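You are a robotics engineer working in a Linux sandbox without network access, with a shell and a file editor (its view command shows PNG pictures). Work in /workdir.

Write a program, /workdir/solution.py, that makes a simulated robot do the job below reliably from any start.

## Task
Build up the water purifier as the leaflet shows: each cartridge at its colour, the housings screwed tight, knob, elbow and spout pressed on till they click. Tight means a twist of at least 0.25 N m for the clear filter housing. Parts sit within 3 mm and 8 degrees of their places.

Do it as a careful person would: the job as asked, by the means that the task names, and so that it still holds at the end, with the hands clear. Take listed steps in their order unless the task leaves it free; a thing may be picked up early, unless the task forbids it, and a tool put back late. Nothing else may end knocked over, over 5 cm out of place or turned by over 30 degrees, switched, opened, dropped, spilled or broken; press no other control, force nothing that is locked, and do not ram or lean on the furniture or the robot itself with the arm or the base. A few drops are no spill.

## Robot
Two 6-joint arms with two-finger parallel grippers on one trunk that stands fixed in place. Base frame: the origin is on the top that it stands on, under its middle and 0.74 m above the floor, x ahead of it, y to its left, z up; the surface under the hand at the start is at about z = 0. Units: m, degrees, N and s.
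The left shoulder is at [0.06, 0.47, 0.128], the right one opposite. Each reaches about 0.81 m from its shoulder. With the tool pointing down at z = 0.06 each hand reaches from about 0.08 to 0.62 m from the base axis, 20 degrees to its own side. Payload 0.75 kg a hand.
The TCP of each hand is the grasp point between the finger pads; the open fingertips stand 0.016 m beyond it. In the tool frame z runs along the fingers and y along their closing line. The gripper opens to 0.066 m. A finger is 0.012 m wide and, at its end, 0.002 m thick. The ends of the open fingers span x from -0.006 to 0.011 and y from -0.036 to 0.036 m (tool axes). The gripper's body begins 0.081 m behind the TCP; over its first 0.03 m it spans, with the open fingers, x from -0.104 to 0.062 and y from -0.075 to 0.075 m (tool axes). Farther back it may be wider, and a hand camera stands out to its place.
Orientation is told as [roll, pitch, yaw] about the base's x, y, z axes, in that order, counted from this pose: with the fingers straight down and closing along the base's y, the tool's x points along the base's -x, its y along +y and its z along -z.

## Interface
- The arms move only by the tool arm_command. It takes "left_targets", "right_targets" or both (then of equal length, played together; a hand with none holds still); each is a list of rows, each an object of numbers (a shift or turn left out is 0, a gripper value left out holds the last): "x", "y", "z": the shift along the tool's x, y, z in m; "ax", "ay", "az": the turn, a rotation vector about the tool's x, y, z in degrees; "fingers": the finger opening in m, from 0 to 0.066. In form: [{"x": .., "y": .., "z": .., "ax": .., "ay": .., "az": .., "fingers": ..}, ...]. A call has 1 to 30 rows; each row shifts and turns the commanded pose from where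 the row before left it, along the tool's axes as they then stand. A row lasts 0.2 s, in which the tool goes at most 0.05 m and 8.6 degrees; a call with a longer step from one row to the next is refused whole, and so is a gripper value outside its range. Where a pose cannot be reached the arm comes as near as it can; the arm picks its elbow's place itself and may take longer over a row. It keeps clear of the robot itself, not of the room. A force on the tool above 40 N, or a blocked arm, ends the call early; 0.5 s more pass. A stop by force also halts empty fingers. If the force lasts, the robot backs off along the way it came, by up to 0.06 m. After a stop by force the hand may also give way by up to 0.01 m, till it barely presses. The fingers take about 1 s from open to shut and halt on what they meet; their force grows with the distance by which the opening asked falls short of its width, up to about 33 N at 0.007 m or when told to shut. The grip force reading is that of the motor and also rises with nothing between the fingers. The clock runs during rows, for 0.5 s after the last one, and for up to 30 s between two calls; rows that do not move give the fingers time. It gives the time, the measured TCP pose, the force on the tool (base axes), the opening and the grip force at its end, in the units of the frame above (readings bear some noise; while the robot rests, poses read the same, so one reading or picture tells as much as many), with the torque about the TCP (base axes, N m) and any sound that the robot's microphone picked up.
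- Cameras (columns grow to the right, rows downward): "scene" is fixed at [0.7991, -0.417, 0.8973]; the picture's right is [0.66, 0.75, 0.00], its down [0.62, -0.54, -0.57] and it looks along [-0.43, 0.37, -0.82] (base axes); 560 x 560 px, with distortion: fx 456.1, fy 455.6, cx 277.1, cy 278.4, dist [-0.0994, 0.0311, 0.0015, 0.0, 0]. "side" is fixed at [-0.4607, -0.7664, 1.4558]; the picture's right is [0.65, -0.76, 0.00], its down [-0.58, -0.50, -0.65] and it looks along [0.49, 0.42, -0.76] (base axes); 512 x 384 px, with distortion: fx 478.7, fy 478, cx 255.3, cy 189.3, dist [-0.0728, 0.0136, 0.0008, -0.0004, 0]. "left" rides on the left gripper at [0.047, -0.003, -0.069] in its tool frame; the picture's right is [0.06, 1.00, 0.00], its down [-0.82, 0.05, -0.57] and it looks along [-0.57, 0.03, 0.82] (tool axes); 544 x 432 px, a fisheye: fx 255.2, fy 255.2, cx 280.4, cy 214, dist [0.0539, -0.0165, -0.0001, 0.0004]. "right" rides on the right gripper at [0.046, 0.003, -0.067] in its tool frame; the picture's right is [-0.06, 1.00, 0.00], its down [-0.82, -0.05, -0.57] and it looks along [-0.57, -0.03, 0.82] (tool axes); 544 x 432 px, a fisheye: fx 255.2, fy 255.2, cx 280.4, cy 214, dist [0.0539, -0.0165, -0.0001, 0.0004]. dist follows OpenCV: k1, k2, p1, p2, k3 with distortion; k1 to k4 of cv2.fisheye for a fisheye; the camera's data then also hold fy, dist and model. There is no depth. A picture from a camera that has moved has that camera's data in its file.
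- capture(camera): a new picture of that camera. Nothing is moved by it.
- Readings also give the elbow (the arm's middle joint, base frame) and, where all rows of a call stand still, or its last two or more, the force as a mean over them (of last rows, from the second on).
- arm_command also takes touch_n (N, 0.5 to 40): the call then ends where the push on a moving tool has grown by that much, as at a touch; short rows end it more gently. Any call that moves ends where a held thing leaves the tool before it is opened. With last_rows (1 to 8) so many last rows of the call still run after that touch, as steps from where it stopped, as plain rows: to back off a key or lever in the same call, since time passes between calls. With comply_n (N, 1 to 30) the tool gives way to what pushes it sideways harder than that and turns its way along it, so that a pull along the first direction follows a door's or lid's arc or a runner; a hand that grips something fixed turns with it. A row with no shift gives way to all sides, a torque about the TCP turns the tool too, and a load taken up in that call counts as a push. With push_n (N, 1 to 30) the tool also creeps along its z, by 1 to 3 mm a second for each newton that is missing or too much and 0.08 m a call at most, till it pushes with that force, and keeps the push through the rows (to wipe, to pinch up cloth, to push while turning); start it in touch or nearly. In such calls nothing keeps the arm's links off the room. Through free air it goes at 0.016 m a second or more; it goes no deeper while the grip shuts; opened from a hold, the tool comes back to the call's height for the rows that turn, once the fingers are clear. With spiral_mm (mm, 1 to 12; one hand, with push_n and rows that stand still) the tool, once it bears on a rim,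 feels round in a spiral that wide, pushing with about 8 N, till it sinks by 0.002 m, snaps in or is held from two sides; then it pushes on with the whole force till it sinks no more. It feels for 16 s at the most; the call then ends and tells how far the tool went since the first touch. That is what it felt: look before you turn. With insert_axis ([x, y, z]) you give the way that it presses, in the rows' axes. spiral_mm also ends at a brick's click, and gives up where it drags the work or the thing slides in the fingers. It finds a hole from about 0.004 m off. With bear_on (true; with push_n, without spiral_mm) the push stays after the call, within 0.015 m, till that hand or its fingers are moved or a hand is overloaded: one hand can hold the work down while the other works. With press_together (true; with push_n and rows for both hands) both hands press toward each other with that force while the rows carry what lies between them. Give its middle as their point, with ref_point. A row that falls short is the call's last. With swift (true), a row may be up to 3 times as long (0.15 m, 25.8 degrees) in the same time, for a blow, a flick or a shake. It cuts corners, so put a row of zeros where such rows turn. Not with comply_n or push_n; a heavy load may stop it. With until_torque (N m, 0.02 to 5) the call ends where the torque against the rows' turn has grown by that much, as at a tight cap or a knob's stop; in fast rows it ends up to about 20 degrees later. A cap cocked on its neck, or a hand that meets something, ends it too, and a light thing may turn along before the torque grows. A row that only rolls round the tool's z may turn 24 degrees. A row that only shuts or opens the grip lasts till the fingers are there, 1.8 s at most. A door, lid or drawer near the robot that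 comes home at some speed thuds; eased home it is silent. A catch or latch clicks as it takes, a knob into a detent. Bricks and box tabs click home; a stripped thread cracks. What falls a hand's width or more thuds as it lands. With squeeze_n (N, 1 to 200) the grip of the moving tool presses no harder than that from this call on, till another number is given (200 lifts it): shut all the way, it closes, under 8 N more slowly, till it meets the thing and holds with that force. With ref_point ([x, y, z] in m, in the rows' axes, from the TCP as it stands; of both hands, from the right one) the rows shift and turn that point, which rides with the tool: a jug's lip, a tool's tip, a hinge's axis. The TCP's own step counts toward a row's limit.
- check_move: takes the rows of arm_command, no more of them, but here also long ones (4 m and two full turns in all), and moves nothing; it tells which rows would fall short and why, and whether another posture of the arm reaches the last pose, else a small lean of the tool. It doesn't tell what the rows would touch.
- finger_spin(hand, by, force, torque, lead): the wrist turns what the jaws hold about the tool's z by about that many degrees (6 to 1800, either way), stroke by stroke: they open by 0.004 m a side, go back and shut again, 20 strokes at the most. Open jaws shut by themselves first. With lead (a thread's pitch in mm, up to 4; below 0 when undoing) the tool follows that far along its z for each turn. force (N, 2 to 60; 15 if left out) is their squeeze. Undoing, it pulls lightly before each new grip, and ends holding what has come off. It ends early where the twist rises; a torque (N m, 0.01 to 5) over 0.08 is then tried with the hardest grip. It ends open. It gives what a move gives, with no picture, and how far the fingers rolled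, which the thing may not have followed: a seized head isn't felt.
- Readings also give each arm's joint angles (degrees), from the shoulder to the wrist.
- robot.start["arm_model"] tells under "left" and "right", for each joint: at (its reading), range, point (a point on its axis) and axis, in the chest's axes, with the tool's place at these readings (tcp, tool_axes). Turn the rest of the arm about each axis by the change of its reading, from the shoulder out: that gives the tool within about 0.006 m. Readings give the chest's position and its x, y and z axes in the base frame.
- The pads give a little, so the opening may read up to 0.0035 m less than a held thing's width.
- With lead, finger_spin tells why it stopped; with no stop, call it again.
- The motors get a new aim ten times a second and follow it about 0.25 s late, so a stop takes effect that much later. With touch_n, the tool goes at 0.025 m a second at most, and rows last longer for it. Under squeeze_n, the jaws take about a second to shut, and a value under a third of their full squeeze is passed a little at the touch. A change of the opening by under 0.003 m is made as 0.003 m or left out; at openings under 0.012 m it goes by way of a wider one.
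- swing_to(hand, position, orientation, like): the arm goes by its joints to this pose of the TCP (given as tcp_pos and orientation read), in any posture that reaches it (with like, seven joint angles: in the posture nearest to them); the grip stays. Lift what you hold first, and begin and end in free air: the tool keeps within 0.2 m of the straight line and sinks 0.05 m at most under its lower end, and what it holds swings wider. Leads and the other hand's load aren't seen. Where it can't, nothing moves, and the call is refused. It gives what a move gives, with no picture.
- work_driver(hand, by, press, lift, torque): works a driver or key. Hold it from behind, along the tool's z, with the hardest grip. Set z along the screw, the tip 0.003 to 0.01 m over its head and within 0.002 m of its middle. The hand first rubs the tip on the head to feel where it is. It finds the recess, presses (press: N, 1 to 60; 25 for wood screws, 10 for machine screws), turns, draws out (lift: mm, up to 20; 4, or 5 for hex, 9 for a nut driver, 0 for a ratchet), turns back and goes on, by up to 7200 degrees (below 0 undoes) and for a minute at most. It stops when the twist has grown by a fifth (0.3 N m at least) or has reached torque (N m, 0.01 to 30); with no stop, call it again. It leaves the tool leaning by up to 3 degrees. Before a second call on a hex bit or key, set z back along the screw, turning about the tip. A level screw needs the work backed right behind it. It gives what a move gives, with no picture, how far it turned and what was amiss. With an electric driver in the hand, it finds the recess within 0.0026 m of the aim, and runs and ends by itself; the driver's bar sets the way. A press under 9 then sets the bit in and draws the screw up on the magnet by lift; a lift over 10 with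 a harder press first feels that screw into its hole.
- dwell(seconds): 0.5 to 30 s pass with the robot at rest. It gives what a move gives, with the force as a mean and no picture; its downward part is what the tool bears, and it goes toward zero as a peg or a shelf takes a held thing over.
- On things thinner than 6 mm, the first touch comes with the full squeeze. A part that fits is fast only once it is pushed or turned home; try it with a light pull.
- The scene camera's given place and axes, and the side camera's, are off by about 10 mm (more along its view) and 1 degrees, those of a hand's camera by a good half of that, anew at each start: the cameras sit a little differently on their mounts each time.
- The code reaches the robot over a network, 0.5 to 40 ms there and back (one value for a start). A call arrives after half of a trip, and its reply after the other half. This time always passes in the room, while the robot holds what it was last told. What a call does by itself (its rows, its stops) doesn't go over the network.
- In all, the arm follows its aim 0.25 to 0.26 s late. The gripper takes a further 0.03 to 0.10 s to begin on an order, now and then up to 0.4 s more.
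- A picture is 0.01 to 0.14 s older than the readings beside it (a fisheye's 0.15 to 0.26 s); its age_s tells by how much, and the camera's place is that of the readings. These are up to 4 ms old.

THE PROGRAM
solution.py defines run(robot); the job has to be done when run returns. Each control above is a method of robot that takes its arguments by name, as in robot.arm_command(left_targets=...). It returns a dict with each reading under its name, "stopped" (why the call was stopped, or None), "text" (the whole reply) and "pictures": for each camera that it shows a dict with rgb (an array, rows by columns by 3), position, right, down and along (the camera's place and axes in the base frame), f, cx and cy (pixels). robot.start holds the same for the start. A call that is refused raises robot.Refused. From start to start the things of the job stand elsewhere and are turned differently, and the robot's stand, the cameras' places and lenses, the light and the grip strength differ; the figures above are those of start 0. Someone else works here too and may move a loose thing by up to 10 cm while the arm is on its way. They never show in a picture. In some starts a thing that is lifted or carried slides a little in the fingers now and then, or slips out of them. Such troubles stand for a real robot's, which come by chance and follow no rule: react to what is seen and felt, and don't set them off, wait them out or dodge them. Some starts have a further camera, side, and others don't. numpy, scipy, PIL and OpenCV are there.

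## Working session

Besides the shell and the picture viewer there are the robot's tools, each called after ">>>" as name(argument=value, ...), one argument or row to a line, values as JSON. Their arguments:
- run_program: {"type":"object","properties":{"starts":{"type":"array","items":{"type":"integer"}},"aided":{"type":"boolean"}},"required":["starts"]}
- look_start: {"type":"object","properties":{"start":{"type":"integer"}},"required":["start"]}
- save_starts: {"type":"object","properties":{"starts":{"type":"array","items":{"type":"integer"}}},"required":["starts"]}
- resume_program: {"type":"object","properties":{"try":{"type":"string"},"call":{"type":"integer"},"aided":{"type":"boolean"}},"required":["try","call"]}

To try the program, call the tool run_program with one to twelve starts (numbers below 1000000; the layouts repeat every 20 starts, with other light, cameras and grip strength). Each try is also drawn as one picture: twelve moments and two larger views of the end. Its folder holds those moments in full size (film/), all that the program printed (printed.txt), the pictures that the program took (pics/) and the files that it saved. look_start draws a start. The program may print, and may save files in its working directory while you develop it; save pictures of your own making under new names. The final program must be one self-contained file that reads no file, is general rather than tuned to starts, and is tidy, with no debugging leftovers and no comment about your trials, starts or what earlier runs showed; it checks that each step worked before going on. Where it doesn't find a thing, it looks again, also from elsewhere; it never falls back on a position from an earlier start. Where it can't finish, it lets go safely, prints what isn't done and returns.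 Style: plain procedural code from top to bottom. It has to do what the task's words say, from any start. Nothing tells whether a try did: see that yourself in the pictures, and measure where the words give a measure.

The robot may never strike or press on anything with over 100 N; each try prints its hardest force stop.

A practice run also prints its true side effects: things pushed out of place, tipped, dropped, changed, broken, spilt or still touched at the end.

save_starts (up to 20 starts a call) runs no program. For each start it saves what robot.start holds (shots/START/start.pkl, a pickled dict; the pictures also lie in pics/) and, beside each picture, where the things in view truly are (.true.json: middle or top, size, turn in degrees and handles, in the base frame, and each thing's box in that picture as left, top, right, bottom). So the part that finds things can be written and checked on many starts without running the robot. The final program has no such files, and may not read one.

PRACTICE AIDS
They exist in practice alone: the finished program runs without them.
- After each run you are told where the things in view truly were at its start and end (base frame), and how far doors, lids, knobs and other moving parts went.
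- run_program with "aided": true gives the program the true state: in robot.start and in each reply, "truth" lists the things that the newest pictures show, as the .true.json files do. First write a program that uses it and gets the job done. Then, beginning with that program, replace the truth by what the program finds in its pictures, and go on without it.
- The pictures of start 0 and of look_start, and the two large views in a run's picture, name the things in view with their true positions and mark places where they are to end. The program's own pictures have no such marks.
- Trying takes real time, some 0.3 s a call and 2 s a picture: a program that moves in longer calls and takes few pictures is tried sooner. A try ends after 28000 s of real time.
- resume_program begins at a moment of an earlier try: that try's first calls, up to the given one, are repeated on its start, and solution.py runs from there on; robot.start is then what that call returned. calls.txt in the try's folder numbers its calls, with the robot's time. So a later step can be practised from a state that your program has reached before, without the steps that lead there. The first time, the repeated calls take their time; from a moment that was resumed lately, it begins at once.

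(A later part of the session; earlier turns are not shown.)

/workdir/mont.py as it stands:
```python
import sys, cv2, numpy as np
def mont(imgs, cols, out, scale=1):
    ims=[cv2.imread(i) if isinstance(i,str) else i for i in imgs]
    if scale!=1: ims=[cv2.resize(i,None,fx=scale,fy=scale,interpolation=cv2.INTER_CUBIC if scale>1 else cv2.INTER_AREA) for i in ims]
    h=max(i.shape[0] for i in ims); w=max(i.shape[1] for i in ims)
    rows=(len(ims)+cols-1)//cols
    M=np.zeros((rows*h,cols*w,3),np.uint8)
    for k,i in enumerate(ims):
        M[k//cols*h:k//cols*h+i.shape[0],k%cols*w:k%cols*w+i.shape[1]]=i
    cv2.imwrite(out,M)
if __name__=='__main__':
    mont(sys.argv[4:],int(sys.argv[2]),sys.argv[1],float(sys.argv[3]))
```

View /workdir/v/a.png

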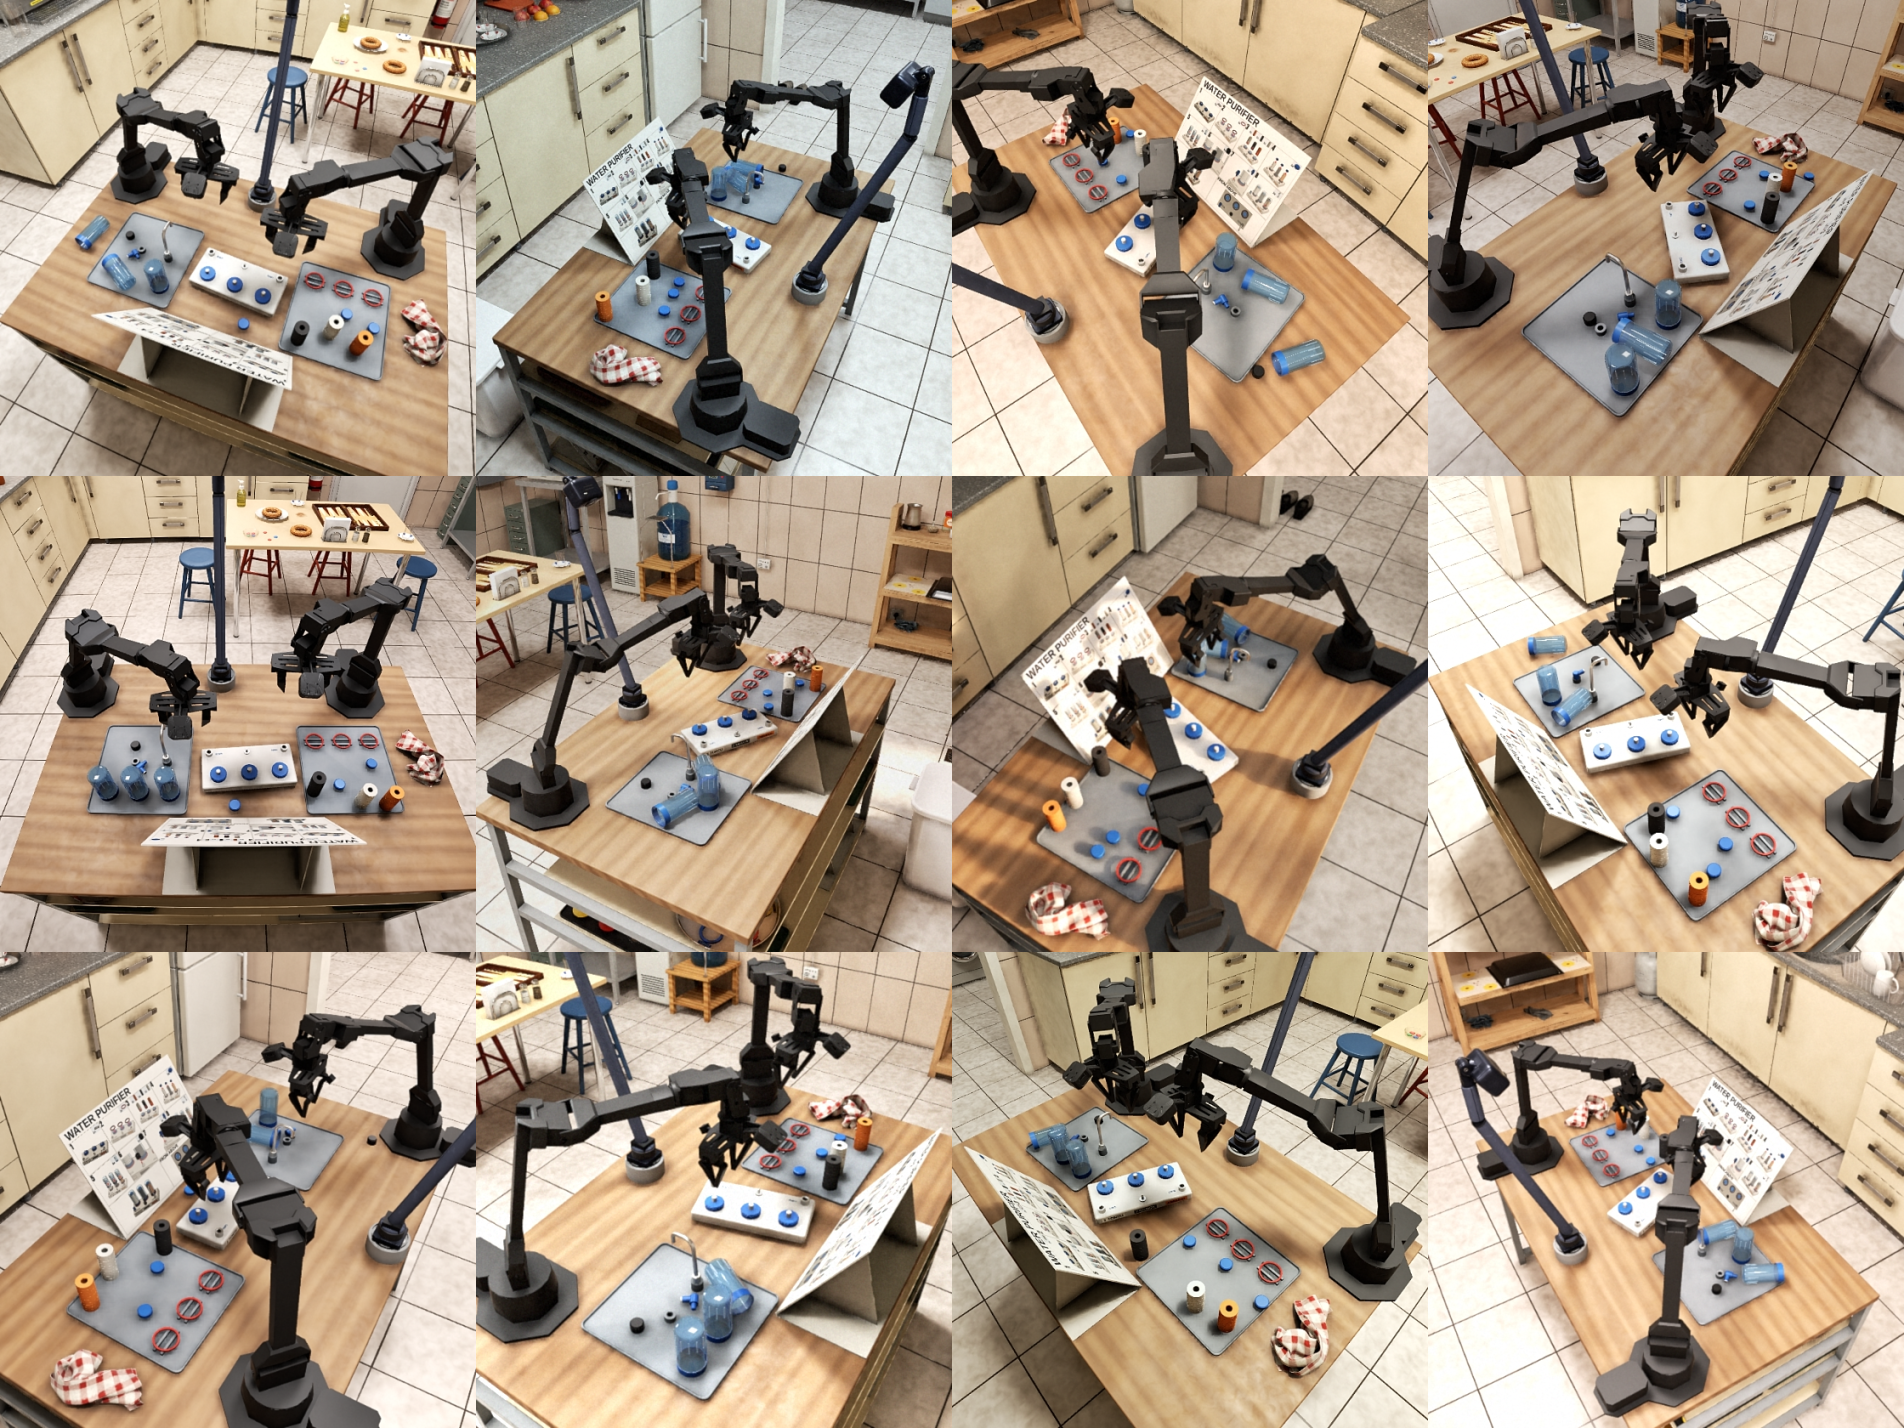

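```bash
cd /workdir; cat > lib0.py <<'E'
import numpy as np, cv2, pickle, time
from scipy.spatial.transform import Rotation as Rot
R0=np.diag([-1.,1.,-1.])
def rpy2R(o): return Rot.from_euler('xyz',o,degrees=True).as_matrix()@R0
def R2rpy(R): return Rot.from_matrix(R@R0).as_euler('xyz',degrees=True)
S={}
LOG=[]
def init(robot):
    S['r']=robot; S['last']=robot.start
    for h in ('left','right'): S[h]=pose(h)
def pose(h):
    d=S['last']; return np.array(d[h+'_tcp_pos']),rpy2R(d[h+'_orientation'])
def rows_to(p0,Ra,p1,Rb,step=0.04,ang=8.):
    rv=Rot.from_matrix(Ra.T@Rb).as_rotvec(degrees=True)
    n=max(1,int(np.ceil(max(np.linalg.norm(p1-p0)/step,np.linalg.norm(rv)/ang))))
    rows=[];R=Ra
    for i in range(n):
        d=R.T@(p1-p0)/n
        rows.append(dict(x=d[0],y=d[1],z=d[2],ax=rv[0]/n,ay=rv[1]/n,az=rv[2]/n))
        R=R@Rot.from_rotvec(rv/n,degrees=True).as_matrix()
    return [{k:float(v) for k,v in r.items()} for r in rows]
def move(h,p,R=None,step=0.04,**kw):
    p=np.array(p,float)
    if R is None: R=S[h][1]
    elif np.shape(R)==(3,): R=rpy2R(R)
    rows=rows_to(*S[h],p,R,step)
    for i in range(0,len(rows),30):
        d=S['r'].arm_command(**{h+'_targets':rows[i:i+30]},**kw); S['last']=d
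    S[h]=(p,R)
    q,Q=pose(h)
    print(h,'cmd',p.round(4),'err mm',((q-p)*1000).round(1),'rot',Rot.from_matrix(Q@R.T).as_rotvec(degrees=True).round(1),'F',d[h+'_contact_force'],d['stopped'],list(d.get('pictures',{})),d['time_s'])
    return d
def cap(c,tag=''):
    d=S['r'].capture(camera=c); LOG.append((tag,c,d)); return d
def save(): pickle.dump(LOG,open('log.pkl','wb'))
E
cat lib0.py > solution.py; cat >> solution.py <<'E'
def run(robot):
    init(robot)
    print([a for a in dir(robot) if not a.startswith('_')])
    move('left',[0.25,0.35,0.3],[0,0,0])
    d=move('right',[0.36,0.0,0.27],[0,-25,0]); print(d['text']); print({k:v for k,v in d.items() if k not in('pictures','text','truth')})
    d=cap('right'); print(d['text'], d.keys())
    for y in (-0.12,0.0,0.10):
      for x,z in ((0.52,0.24),(0.48,0.15)):
        move('right',[x,y,z],[0,-35,0]); cap('right')
    cap('scene')
    move('right',[0.36,0.0,0.27],[0,0,0])
    save()
E
```

```text
(no output)
```

>>> run_program(
  starts=[10],
  aided=true,
)

```text
start 10: the program ran to its end; ended at 12 s after 17 calls; force stops 0; side effects: none; picture: runs/002_start10/film.png
truly, at the start (base frame, m): purifier base middle [0.353, 0.085, 0.029], turned -86.0 degrees; red sealing ring middle [0.26, 0.473, 0.013], turned -90.0 degrees; white filter cartridge middle [0.463, 0.402, 0.047], turned -89.0 degrees; blue cartridge stopper middle [0.344, 0.459, 0.013], turned -130.0 degrees; red sealing ring middle [0.26, 0.385, 0.013], turned -90.0 degrees; black filter cartridge middle [0.426, 0.271, 0.047], turned -139.0 degrees; blue cartridge stopper middle [0.411, 0.347, 0.013], turned 10.0 degrees; red sealing ring middle [0.26, 0.297, 0.013], turned -90.0 degrees; orange filter cartridge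 middle [0.471, 0.473, 0.047], turned 117.0 degrees; blue cartridge stopper middle [0.47, 0.046, 0.009], turned -23.0 degrees; clear filter housing middle [0.43, -0.137, 0.061], turned -90.0 degrees; clear filter housing middle [0.43, -0.225, 0.061], turned -90.0 degrees; clear filter housing middle [0.43, -0.313, 0.061], turned -90.0 degrees; blue inlet elbow middle [0.354, -0.222, 0.012], turned 49.0 degrees; black flow knob middle [0.278, -0.26, 0.014], turned 39.0 degrees; swan neck spout middle [0.309, -0.155, 0.076], turned -90.0 degrees
truly, at the end (base frame, m): purifier base middle [0.353, 0.085, 0.029], turned -86.0 degrees; red sealing ring middle [0.26, 0.473, 0.013], turned -90.0 degrees; white filter cartridge middle [0.463, 0.402, 0.047], turned -89.0 degrees; blue cartridge stopper middle [0.344, 0.459, 0.013], turned -130.0 degrees; red sealing ring middle [0.26, 0.385, 0.013], turned -90.0 degrees; black filter cartridge middle [0.426, 0.271, 0.047], turned -139.0 degrees; blue cartridge stopper middle [0.411, 0.347, 0.013], turned 10.0 degrees; red sealing ring middle [0.26, 0.297, 0.013], turned -90.0 degrees; orange filter cartridge middle [0.471, 0.473, 0.047], turned 117.0 degrees; blue cartridge stopper middle [0.47, 0.046, 0.009], turned -23.0 degrees; clear filter housing middle [0.43, -0.137, 0.061], turned -90.0 degrees; clear filter housing middle [0.43, -0.225, 0.061], turned -90.0 degrees; clear filter housing middle [0.43, -0.313, 0.061], turned -90.0 degrees; blue inlet elbow middle [0.354, -0.222, 0.012], turned 49.0 degrees; black flow knob middle [0.278, -0.26, 0.014], turned 39.0 degrees; swan neck spout middle [0.309, -0.155, 0.076], turned -90.0 degrees
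0.0, 99.4, 0.1, 103.7, 31.8]
left_elbow: [0.0051, 0.5039, 0.427]
right_tcp_pos: [0.3573, -0.0086, 0.2657]
right_orientation: [0.1, -21.8, 0.1]
right_contact_force: [-4.6, -9.5, -3.0]
right_wrist_torque: [0.31, -0.1, 0.14]
right_finger_gap: 0.0659
right_finger_force: 0.0
right_joint angles: [64.2, 44.3, 0.0, 15.7, -20.5, 108.8, 55.4]
right_elbow: [0.1701, -0.2431, 0.301]
right hand out of reach, approached as far as the arm can: row 4 (row 4: the arm is stretched; short by 0.012 m and 3.0 degrees)
right joints allow a turn about the tool's z of: [120.0, -230.0]
chest position: [0.0001, -0.0001, 0.1281]
chest axes: [[1.0, 0.0, 0.0], [0.0, 1.0, 0.0], [0.0, 0.0, 1.0]]
{'stopped': None, 'time_s': 2.7, 'left_tcp_pos': [0.2531, 0.3497, 0.2995], 'left_orientation': [-0.2, -0.2, 0.0], 'left_contact_force': [5.4, -4.7, 5.7], 'left_wrist_torque': [-0.06, -0.32, 0.05], 'left_finger_gap': 0.0659, 'left_finger_force': 0.0, 'left_joint angles': [31.8, -23.4, 0.0, 99.4, 0.1, 103.7, 31.8], 'left_elbow': [0.0051, 0.5039, 0.427], 'right_tcp_pos': [0.3573, -0.0086, 0.2657], 'right_orientation': [0.1, -21.8, 0.1], 'right_contact_force': [-4.6, -9.5, -3.0], 'right_wrist_torque': [0.31, -0.1, 0.14], 'right_finger_gap': 0.0659, 'right_finger_force': 0.0, 'right_joint angles': [64.2, 44.3, 0.0, 15.7, -20.5, 108.8, 55.4], 'right_elbow': [0.1701, -0.2431, 0.301], 'right hand out of reach, approached as far as the arm can': 'row 4 (row 4: the arm is stretched; short by 0.012 m and 3.0 degrees)', "right joints allow a turn about the tool's z of": [120.0, -230.0], 'chest position': [0.0001, -0.0001, 0.1281], 'chest axes': [[1.0, 0.0, 0.0], [0.0, 1.0, 0.0], [0.0, 0.0, 1.0]]}
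taken dict_keys(['stopped', 'text', 'taken', 'truth', 'pictures'])
right cmd [ 0.52 -0.12  0.24] err mm [ -1.3  -8.6 -26.9] rot [-0.4  4.3 -0.5] F [16.2, 15.7, 5.1] None [] 4.5
right cmd [ 0.48 -0.12  0.15] err mm [ -8.6  -8.3 -22.5] rot [-0.6  4.1 -0.1] F [12.2, 12.9, -0.4] None [] 5.6
right cmd [0.52 0.   0.24] err mm [-14.6 -36.4 -31.7] rot [0.  3.2 0. ] F [-7.1, -10.5, -3.2] None [] 7.1
right cmd [0.48 0.   0.15] err mm [-19.5 -33.  -43.6] rot [-1.   4.1 -0.1] F [13.5, 19.8, -0.5] None [] 8.3
right cmd [0.52 0.1  0.24] err mm [-41.  -92.3 -83.6] rot [-0.1  3.2 -0.1] F [-6.7, -11.2, -1.6] None [] 9.3
right cmd [0.48 0.1  0.15] err mm [-44.4 -95.1 -94.4] rot [-1.2  4.  -0.1] F [12.7, 21.6, -2.5] None [] 10.5
right cmd [0.36 0.   0.27] err mm [-35.1 -92.2 -81.9] rot [-0.4  2.9  0.1] F [9.5, 13.8, 2.8] None [] 12.1
```

```bash
cd /workdir; ls -R runs | head -50; cat runs/002_start10/calls.txt; head -20 runs/002_start10/printed.txt; cd runs/002_start10/pics; python3 /workdir/mont.py /workdir/v/a.png 2 1.7 $(ls *right.png | sed -n 2,5p)
```

```text
runs:
002_start10

runs/002_start10:
calls.txt
film
film.png
log.pkl
pics
printed.txt
solution.py

runs/002_start10/film:
00_0s.png
01_0s.png
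02_6s.png
03_6s.png
04_6s.png
05_6s.png
06_11s.png
07_11s.png
08_11s.png
09_11s.png
10_12s.png
11_12s.png

runs/002_start10/pics:
000_left.json
000_left.png
000_right.json
000_right.png
000_scene.json
000_scene.png
000_side.json
000_side.png
003_right.json
003_right.png
005_right.json
005_right.png
008_right.json
008_right.png
010_right.json
010_right.png
012_right.json
012_right.png
014_right.json
014_right.png
016_right.json
016_right.png
017_scene.json
1 1.4 s arm_command
2 2.7 s arm_command
3 2.7 s capture
4 4.5 s arm_command
5 4.5 s capture
6 5.6 s arm_command
7 5.6 s capture
8 7.1 s arm_command
9 7.1 s capture
10 8.3 s arm_command
11 8.3 s capture
12 9.3 s arm_command
13 9.4 s capture
14 10.5 s arm_command
15 10.5 s capture
16 10.6 s capture
17 12.1 s arm_command
['Refused', 'start']
left cmd [0.25 0.35 0.3 ] err mm [ 3.9 -1.5  0. ] rot [-0.3 -0.3  0.1] F [5.5, -3.8, 5.3] None [] 1.4
right cmd [0.36 0.   0.27] err mm [-2.7 -8.6 -4.3] rot [0.1 3.2 0.1] F [-4.6, -9.5, -3.0] None [] 2.7
time_s: 2.7
left_tcp_pos: [0.2531, 0.3497, 0.2995]
left_orientation: [-0.2, -0.2, 0.0]
left_contact_force: [5.4, -4.7, 5.7]
left_wrist_torque: [-0.06, -0.32, 0.05]
left_finger_gap: 0.0659
left_finger_force: 0.0
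left_joint angles: [31.8, -23.4, 0.0, 99.4, 0.1, 103.7, 31.8]
left_elbow: [0.0051, 0.5039, 0.427]
right_tcp_pos: [0.3573, -0.0086, 0.2657]
right_orientation: [0.1, -21.8, 0.1]
right_contact_force: [-4.6, -9.5, -3.0]
right_wrist_torque: [0.31, -0.1, 0.14]
right_finger_gap: 0.0659
right_finger_force: 0.0
right_joint angles: [64.2, 44.3, 0.0, 15.7, -20.5, 108.8, 55.4]
right_elbow: [0.1701, -0.2431, 0.301]
```

View /workdir/v/a.png

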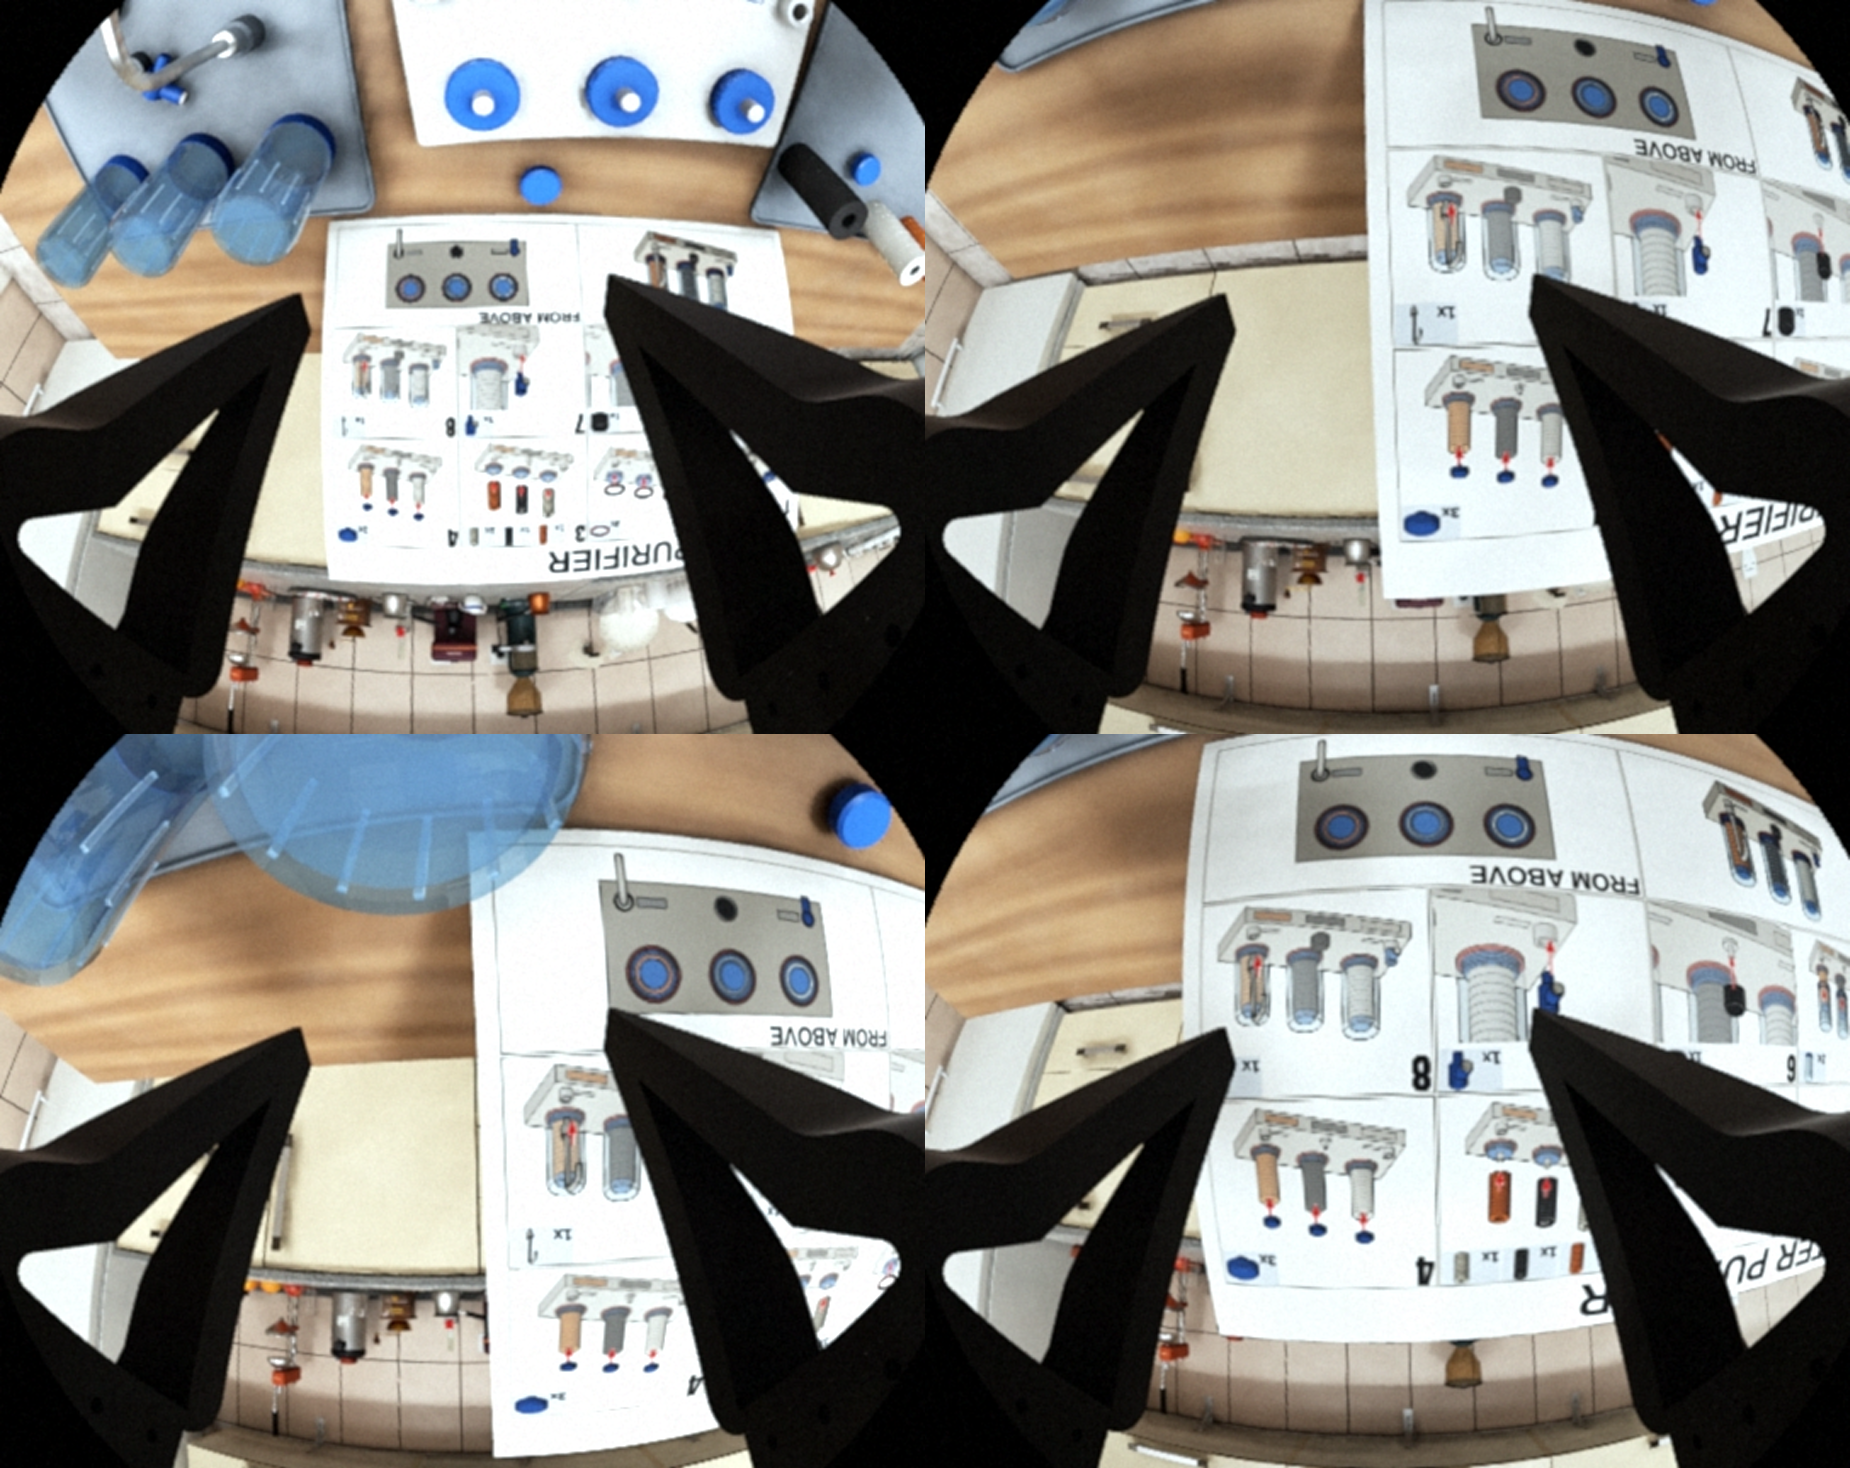

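```bash
cd /workdir; cat > lib0.py <<'E'
import numpy as np, cv2, pickle, time
from scipy.spatial.transform import Rotation as Rot
np.set_printoptions(suppress=True,linewidth=170)
R0=np.diag([-1.,1.,-1.])
def rv2R(v): return Rot.from_rotvec(v,degrees=True).as_matrix()
def R2rv(R): return Rot.from_matrix(R).as_rotvec(degrees=True)
def rpy2R(o): return Rot.from_euler('xyz',o,degrees=True).as_matrix()@R0
def R2rpy(R): return Rot.from_matrix(R@R0).as_euler('xyz',degrees=True)
SH={'left':np.array([.06,.47,.128]),'right':np.array([.06,-.47,.128])}
def ik(h,p,R):
    w=p-0.2*R[:,2]-SH[h]; az=np.arctan2(w[1],w[0]); r=np.hypot(w[0],w[1]); d=np.hypot(r,w[2])
    a,b=.3059,.3
    if d>a+b-1e-4: return None
    q2=np.arctan2(r,w[2])-np.arccos((a*a+d*d-b*b)/(2*a*d)); e=np.pi-np.arccos((a*a+b*b-d*d)/(2*a*b))
    F=Rot.from_euler('ZY',[az,q2+e]).as_matrix()
    q5,q6,q7=Rot.from_matrix(F.T@R).as_euler('ZYZ',degrees=True)
    return np.array([np.degrees(az),np.degrees(q2)-11.31,np.degrees(e)+11.31,q5,q6,q7]),d
def down(h,p,roll=0.,tilt=0.):
    az=np.degrees(np.arctan2(*(np.array(p)-SH[h])[1::-1]))
    return rv2R([0,0,az])@rv2R([0,-tilt,0])@rv2R([0,0,roll])@R0
S={}
LOG=[]
def init(robot):
    S['r']=robot; S['last']=robot.start
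    for h in ('left','right'): S[h]=pose(h)
def pose(h):
    d=S['last']; return np.array(d[h+'_tcp_pos']),rpy2R(d[h+'_orientation'])
def rows_to(p0,Ra,p1,Rb,step=0.04,ang=8.):
    rv=Rot.from_matrix(Ra.T@Rb).as_rotvec(degrees=True)
    n=max(1,int(np.ceil(max(np.linalg.norm(p1-p0)/step,np.linalg.norm(rv)/ang))))
    rows=[];R=Ra
    for i in range(n):
        d=R.T@(p1-p0)/n
        rows.append(dict(x=d[0],y=d[1],z=d[2],ax=rv[0]/n,ay=rv[1]/n,az=rv[2]/n))
        R=R@Rot.from_rotvec(rv/n,degrees=True).as_matrix()
    return [{k:float(v) for k,v in r.items()} for r in rows]
def cmd(h,rows,**kw):
    d=S['r'].arm_command(**{h+'_targets':rows},**kw); S['last']=d; return d
def show(h,tag,p=None,R=None):
    d=S['last'];q,Q=pose(h)
    if p is None: p,R=S[h]
    extra={k:v for k,v in d.items() if not any(k.endswith(e) for e in ('_tcp_pos','_orientation','_contact_force','_wrist_torque','_finger_gap','_finger_force','angles','_elbow','z of')) and k not in('text','truth','pictures','time_s','chest position','chest axes') and v}
    print(h[0],tag,p.round(4),'e',((q-p)*1000).round(1),'r',R2rv(Q@R.T).round(1),'F',d[h+'_contact_force'],'T',d[h+'_wrist_torque'],'g',d[h+'_finger_gap'],d[h+'_finger_force'],d['time_s'],extra or '')
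def move(h,p,R=None,step=0.04,quiet=False,**kw):
    p=np.array(p,float)
    if R is None: R=S[h][1]
    elif np.shape(R)==(3,): R=rpy2R(R)
    s=ik(h,p,R)
    assert s is not None and s[0][4]<126,(p,s)
    rows=rows_to(*S[h],p,R,step)
    for i in range(0,len(rows),30): d=cmd(h,rows[i:i+30],**kw)
    S[h]=(p,R)
    if not quiet: show(h,'mv')
    return d
def cap(c,tag=''):
    d=S['r'].capture(camera=c); LOG.append((tag,c,d,{k:v for k,v in S['last'].items() if k!='pictures'})); return d
def save(): pickle.dump(LOG,open('log.pkl','wb'))
def lookat(h,t,dist,R):
    al=R@np.array([-.57,0,.82]); c=np.array(t)-al*dist
    return c-R@np.array([.047,0,-.068])
E
cat lib0.py > solution.py; cat >> solution.py <<'E'
def run(robot):
    init(robot)
    for h in ('left','right'): print(ik(h,*pose(h)),robot.start[h+'_joint angles'])
    h='right'
    move('right',[0.3,-0.25,0.25],[0,0,30])
    for i in range(3): cmd(h,[{}]*2); show(h,'zero')
    p=S[h][0].copy()
    for ax in (0,1,2):
      for s in (1,1,1,1,1,-1,-1,-1,-1,-1,-1,-1,1,1):
        p[ax]+=0.002*s; move(h,p)
    h='left'
    move(h,[0.36,0.16,0.22],[0,-10,-20]); cap(h)
    for y,z,x in ((0.2,0.2,0.50),(0.12,0.2,0.5),(0.07,0.2,0.49),(0.2,0.30,0.53),(0.12,0.30,0.53)):
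        move(h,[x,y,z],[0,-45,0]); cap(h)
    move(h,[0.36,0.16,0.22],[0,-10,-20])
    save()
E
```

```text
(no output)
```

>>> run_program(
  starts=[10],
  aided=true,
)

```text
start 10: the program ran to its end; ended at 44 s after 59 calls; force stops 0; side effects: none; picture: runs/003_start10/film.png
truly, at the start (base frame, m): purifier base middle [0.353, 0.085, 0.029], turned -86.0 degrees; red sealing ring middle [0.26, 0.473, 0.013], turned -90.0 degrees; white filter cartridge middle [0.463, 0.402, 0.047], turned -89.0 degrees; blue cartridge stopper middle [0.344, 0.459, 0.013], turned -130.0 degrees; red sealing ring middle [0.26, 0.385, 0.013], turned -90.0 degrees; black filter cartridge middle [0.426, 0.271, 0.047], turned -139.0 degrees; blue cartridge stopper middle [0.411, 0.347, 0.013], turned 10.0 degrees; red sealing ring middle [0.26, 0.297, 0.013], turned -90.0 degrees; orange filter cartridge middle [0.471, 0.473, 0.047], turned 117.0 degrees; blue cartridge stopper middle [0.47, 0.046, 0.009], turned -23.0 degrees; clear filter housing middle [0.43, -0.137, 0.061], turned -90.0 degrees; clear filter housing middle [0.43, -0.225, 0.061], turned -90.0 degrees; clear filter housing middle [0.43, -0.313, 0.061], turned -90.0 degrees; blue inlet elbow middle [0.354, -0.222, 0.012], turned 49.0 degrees; black flow knob middle [0.278, -0.26, 0.014], turned 39.0 degrees; swan neck spout middle [0.309, -0.155, 0.076], turned -90.0 degrees
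truly, at the end (base frame, m): purifier base middle [0.353, 0.085, 0.029], turned -86.0 degrees; red sealing ring middle [0.26, 0.473, 0.013], turned -90.0 degrees; white filter cartridge middle [0.463, 0.402, 0.047], turned -89.0 degrees; blue cartridge stopper middle [0.344, 0.459, 0.013], turned -130.0 degrees; red sealing ring middle [0.26, 0.385, 0.013], turned -90.0 degrees; black filter cartridge middle [0.426, 0.271, 0.047], turned -139.0 degrees; blue cartridge stopper middle [0.411, 0.347, 0.013], turned 10.0 degrees; red sealing ring middle [0.26, 0.297, 0.013], turned -90.0 degrees; orange filter cartridge middle [0.471, 0.473, 0.047], turned 117.0 degrees; blue cartridge stopper middle [0.47, 0.046, 0.009], turned -23.0 degrees; clear filter housing middle [0.43, -0.137, 0.061], turned -90.0 degrees; clear filter housing middle [0.43, -0.225, 0.061], turned -90.0 degrees; clear filter housing middle [0.43, -0.313, 0.061], turned -90.0 degrees; blue inlet elbow middle [0.354, -0.222, 0.012], turned 49.0 degrees; black flow knob middle [0.278, -0.26, 0.014], turned 39.0 degrees; swan neck spout middle [0.309, -0.155, 0.076], turned -90.0 degrees
0.0659 0.1 25.1 
r mv [ 0.3   -0.25   0.254] e [-0.7 -2.  -3.4] r [ 0.1  0.4 -0.1] F [-3.5, -3.0, -6.4] T [0.16, -0.25, 0.02] g 0.0659 0.2 25.8 
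r mv [ 0.3   -0.25   0.256] e [-1.  -2.3 -3.6] r [ 0.1  0.5 -0.1] F [-1.5, -3.2, -7.1] T [0.18, -0.28, 0.05] g 0.0659 0.0 26.6 
r mv [ 0.3   -0.25   0.258] e [-0.6 -2.  -2.9] r [ 0.2  0.3 -0.1] F [-3.2, -3.6, -7.3] T [0.18, -0.24, -0.03] g 0.0659 0.1 27.3 
r mv [ 0.3  -0.25  0.26] e [-0.9 -2.3 -2.4] r [ 0.2  0.3 -0.1] F [-3.2, -4.5, -7.4] T [0.18, -0.24, 0.04] g 0.0659 0.1 28.0 
r mv [ 0.3   -0.25   0.258] e [-1.  -2.3 -0.2] r [ 0.2  0.3 -0.1] F [0.1, -0.7, -0.4] T [-0.23, 0.19, -0.01] g 0.0659 0.1 28.7 
r mv [ 0.3   -0.25   0.256] e [ 0.2 -1.4  1.9] r [ 0.4  0.  -0.1] F [3.9, 3.4, 4.1] T [-0.23, 0.18, -0.04] g 0.0659 0.0 29.4 
r mv [ 0.3   -0.25   0.254] e [ 0.1 -1.3  1.8] r [ 0.4  0.  -0.1] F [5.6, 4.7, 5.5] T [-0.25, 0.23, 0.01] g 0.0659 0.0 30.1 
r mv [ 0.3   -0.25   0.252] e [ 0.2 -1.2  3.1] r [ 0.5 -0.1 -0.1] F [5.3, 5.0, 6.1] T [-0.23, 0.2, 0.0] g 0.0659 0.1 30.9 
r mv [ 0.3  -0.25  0.25] e [ 0.3 -1.5  1.5] r [ 0.4  0.1 -0.1] F [6.3, 4.1, 5.6] T [-0.25, 0.2, 0.0] g 0.0659 0.0 31.6 
r mv [ 0.3   -0.25   0.248] e [ 0.8 -0.9  1.8] r [ 0.5 -0.1 -0.1] F [4.8, 4.2, 4.7] T [-0.27, 0.2, 0.01] g 0.0659 0.1 32.3 
r mv [ 0.3   -0.25   0.246] e [ 0.8 -0.7  2.4] r [ 0.6 -0.  -0.1] F [3.4, 4.7, 5.0] T [-0.25, 0.2, 0.0] g 0.0659 0.0 33.0 
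r mv [ 0.3   -0.25   0.248] e [ 0.6 -0.9  0.3] r [ 0.5 -0.1 -0.1] F [0.5, 0.3, -1.7] T [0.16, -0.23, 0.0] g 0.0659 0.1 33.7 
r mv [ 0.3  -0.25  0.25] e [-0.2 -2.  -1.6] r [ 0.3  0.3 -0.1] F [-1.8, -2.1, -5.2] T [0.16, -0.29, -0.01] g 0.0659 0.2 34.4 
l mv [0.36 0.16 0.22] e [-1.5 -2.2  4.8] r [-0.4  0.   0.4] F [0.4, -1.9, 4.4] T [0.06, 0.25, 0.04] g 0.0659 0.1 35.6 
l mv [0.5 0.2 0.2] e [-0.6 -1.3  4. ] r [-0.8  0.4  0. ] F [0.7, -0.9, 4.1] T [0.08, 0.18, 0.16] g 0.0659 0.1 37.3 
l mv [0.5  0.12 0.2 ] e [-2.4  0.6 -1.7] r [ 0.1  0.4 -0.1] F [-8.3, 9.8, -4.0] T [-0.17, -0.04, -0.17] g 0.0659 0.0 38.4 
l mv [0.49 0.07 0.2 ] e [-3.7 -1.5 -1. ] r [ 0.1  0.4 -0.4] F [-9.0, 12.8, -3.8] T [-0.19, -0.02, -0.14] g 0.0659 0.0 39.4 
l mv [0.53 0.2  0.3 ] e [  1.3  -1.7 -14.6] r [0.7 1.2 0.1] F [3.8, -3.3, -3.7] T [-0.09, -0.25, -0.13] g 0.0659 0.0 40.9 
l mv [0.53 0.12 0.3 ] e [-3.2 -0.7 -2.3] r [ 0.1  0.5 -0.4] F [-12.4, 13.4, -9.4] T [-0.21, -0.06, -0.21] g 0.0659 0.0 42.0 
l mv [0.36 0.16 0.22] e [ 5.2 -2.1 -2.5] r [ 0.6 -0.   0.3] F [10.1, -10.2, 3.1] T [-0.14, -0.27, 0.04] g 0.0659 0.0 43.8
```

```bash
cd /workdir; head -36 runs/003_start10/printed.txt | cut -c1-120; cd runs/003_start10/pics; python3 - <<'E'
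import sys,glob,cv2
sys.path.insert(0,'/workdir')
from mont import mont
f=sorted(glob.glob('*left.png'))[1:]
mont([cv2.imread(x)[::-1,::-1].copy() for x in (f[1],f[2],f[4],f[5])],2,'/workdir/v/a.png',1.7)
E
```

```text
(array([-49.42799761,   1.47856112,  76.36658828,  -0.06417726, 103.00105596, -49.23883208]), np.float64(0.5108599008160
(array([ 54.41942581,  30.12663845,  47.64550958,   0.01948701, 103.2276596 ,  54.21953043]), np.float64(0.5756974176371
r mv [ 0.3  -0.25  0.25] e [ 2.4  1.9 -0.9] r [ 0.1  0.3 -0.3] F [7.6, 7.0, 6.5] T [-0.24, 0.16, -0.03] g 0.0659 0.1 1.6
r zero [ 0.3  -0.25  0.25] e [ 1.5  1.5 -1.6] r [ 0.   0.4 -0.2] F [8.7, 7.9, 5.7] T [-0.27, 0.17, -0.03] g 0.0659 0.1 2
r zero [ 0.3  -0.25  0.25] e [ 1.5  1.4 -1.7] r [ 0.   0.4 -0.3] F [8.0, 7.7, 5.0] T [-0.25, 0.16, 0.0] g 0.0659 0.1 3.4
r zero [ 0.3  -0.25  0.25] e [ 1.4  1.4 -1.7] r [ 0.1  0.4 -0.3] F [6.6, 7.3, 4.3] T [-0.25, 0.1, -0.07] g 0.0659 0.1 4.
r mv [ 0.302 -0.25   0.25 ] e [ 0.4  0.7 -1.7] r [ 0.1  0.4 -0.2] F [3.7, 4.2, 1.6] T [-0.21, 0.08, 0.0] g 0.0659 0.1 5.
r mv [ 0.304 -0.25   0.25 ] e [-0.8 -0.9 -1.6] r [ 0.1  0.4 -0.2] F [0.9, 1.8, 0.1] T [-0.21, 0.11, -0.02] g 0.0659 0.0 
r mv [ 0.306 -0.25   0.25 ] e [-1.8 -1.7 -1.6] r [ 0.2  0.3 -0.2] F [-2.8, -1.1, -1.7] T [-0.17, 0.07, -0.02] g 0.0659 0
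r mv [ 0.308 -0.25   0.25 ] e [-2.5 -2.5 -1. ] r [ 0.2  0.2 -0.2] F [-7.5, -5.3, -5.2] T [-0.08, 0.0, 0.0] g 0.0659 0.1 
r mv [ 0.31 -0.25  0.25] e [-3.2 -2.3 -1.2] r [ 0.2  0.2 -0.2] F [-7.3, -6.0, -5.1] T [-0.18, 0.02, -0.03] g 0.0659 0.1 
r mv [ 0.308 -0.25   0.25 ] e [-1.1 -2.2 -1.1] r [ 0.2  0.2 -0.2] F [-3.7, -2.3, -3.4] T [0.02, -0.12, 0.0] g 0.0659 0.0
r mv [ 0.306 -0.25   0.25 ] e [ 0.8 -2.  -1. ] r [ 0.3  0.1 -0.1] F [1.6, 0.9, -1.8] T [0.04, -0.15, -0.02] g 0.0659 0.1
r mv [ 0.304 -0.25   0.25 ] e [ 1.7 -1.  -0.7] r [ 0.3  0.1 -0.1] F [6.0, 4.6, 2.7] T [0.0, -0.14, 0.0] g 0.0659 0.0 10.
r mv [ 0.302 -0.25   0.25 ] e [ 2.7 -0.1 -0.4] r [ 0.3  0.1 -0.1] F [10.6, 7.5, 4.5] T [-0.02, -0.13, 0.06] g 0.0659 0.0
r mv [ 0.3  -0.25  0.25] e [ 3.1 -0.3 -0.4] r [ 0.3  0.2 -0.1] F [8.4, 7.8, 4.8] T [0.01, -0.13, 0.04] g 0.0659 0.1 11.5
r mv [ 0.298 -0.25   0.25 ] e [ 2.1  0.5 -1.1] r [ 0.2  0.2 -0.1] F [9.3, 7.3, 5.7] T [-0.12, 0.06, 0.02] g 0.0659 0.0 1
r mv [ 0.296 -0.25   0.25 ] e [ 2.3  0.1 -0.4] r [ 0.2  0.2 -0.1] F [8.8, 7.7, 5.1] T [-0.13, 0.05, 0.0] g 0.0659 0.0 12
r mv [ 0.298 -0.25   0.25 ] e [ 0.2  0.  -0.4] r [ 0.2  0.2 -0.1] F [5.4, 4.6, 3.0] T [-0.18, 0.15, 0.03] g 0.0659 0.0 1
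r mv [ 0.3  -0.25  0.25] e [-1.1 -0.9 -0.5] r [ 0.2  0.2 -0.2] F [2.9, 2.8, 1.7] T [-0.18, 0.12, -0.05] g 0.0659 0.0 14.
r mv [ 0.3   -0.248  0.25 ] e [-1.  -2.8 -0.4] r [ 0.2  0.2 -0.2] F [-1.8, -1.1, -3.4] T [-0.16, 0.08, 0.04] g 0.0659 0.
r mv [ 0.3   -0.246  0.25 ] e [-1.9 -3.9 -0.4] r [ 0.3  0.2 -0.1] F [-6.8, -6.9, -4.9] T [-0.1, 0.04, -0.01] g 0.0659 0.
r mv [ 0.3   -0.244  0.25 ] e [-2.5 -3.7 -0.2] r [0.3 0.2 0. ] F [-5.7, -6.3, -5.7] T [-0.06, -0.04, 0.02] g 0.0659 0.1 
r mv [ 0.3   -0.242  0.25 ] e [-1.5 -4.2 -0.1] r [ 0.3  0.2 -0.1] F [-6.6, -7.2, -5.9] T [0.02, -0.05, 0.03] g 0.0659 0.
r mv [ 0.3  -0.24  0.25] e [-1.2 -3.3  0.2] r [ 0.4  0.1 -0.1] F [-7.0, -7.4, -6.6] T [0.06, -0.13, 0.03] g 0.0659 0.0 1
r mv [ 0.3   -0.242  0.25 ] e [-1.3 -1.3  0.3] r [ 0.3  0.2 -0.1] F [-5.5, -5.1, -7.1] T [0.21, -0.28, -0.01] g 0.0659 0
r mv [ 0.3   -0.244  0.25 ] e [-0.7  0.2  0.4] r [ 0.4  0.1 -0.2] F [0.1, 0.5, 0.6] T [-0.02, -0.07, -0.04] g 0.0659 0.0
r mv [ 0.3   -0.246  0.25 ] e [0.7 0.8 0.2] r [ 0.4  0.1 -0.1] F [7.1, 7.8, 5.0] T [-0.01, 0.0, -0.05] g 0.0659 0.0 20.1
r mv [ 0.3   -0.248  0.25 ] e [ 0.5  1.5 -0.8] r [ 0.2  0.2 -0.1] F [8.0, 8.0, 4.1] T [-0.12, 0.04, 0.0] g 0.0659 0.1 20
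r mv [ 0.3  -0.25  0.25] e [ 1.3  1.4 -0.8] r [ 0.2  0.3 -0.2] F [8.4, 8.5, 5.2] T [-0.08, 0.1, -0.02] g 0.0659 0.1 21.5
r mv [ 0.3   -0.252  0.25 ] e [ 1.   1.6 -0.2] r [ 0.2  0.2 -0.2] F [8.5, 8.0, 5.2] T [-0.06, 0.02, -0.01] g 0.0659 0.1 
r mv [ 0.3   -0.254  0.25 ] e [ 0.8  1.5 -0.6] r [ 0.2  0.3 -0.2] F [8.8, 8.3, 5.4] T [-0.17, 0.11, -0.03] g 0.0659 0.0 
r mv [ 0.3   -0.252  0.25 ] e [ 0.7 -0.5 -0.7] r [ 0.2  0.3 -0.2] F [6.1, 5.5, 4.1] T [-0.24, 0.22, 0.0] g 0.0659 0.1 23
r mv [ 0.3  -0.25  0.25] e [-0.2 -1.8 -0.6] r [ 0.2  0.3 -0.1] F [2.9, 2.7, 1.9] T [-0.24, 0.21, 0.07] g 0.0659 0.1 24.4
r mv [ 0.3   -0.25   0.252] e [-0.2 -1.7 -2.5] r [ 0.2  0.3 -0.1] F [-1.4, -1.6, -3.7] T [0.15, -0.24, -0.05] g 0.0659 0
r mv [ 0.3   -0.25   0.254] e [-0.7 -2.  -3.4] r [ 0.1  0.4 -0.1] F [-3.5, -3.0, -6.4] T [0.16, -0.25, 0.02] g 0.0659 0.
```

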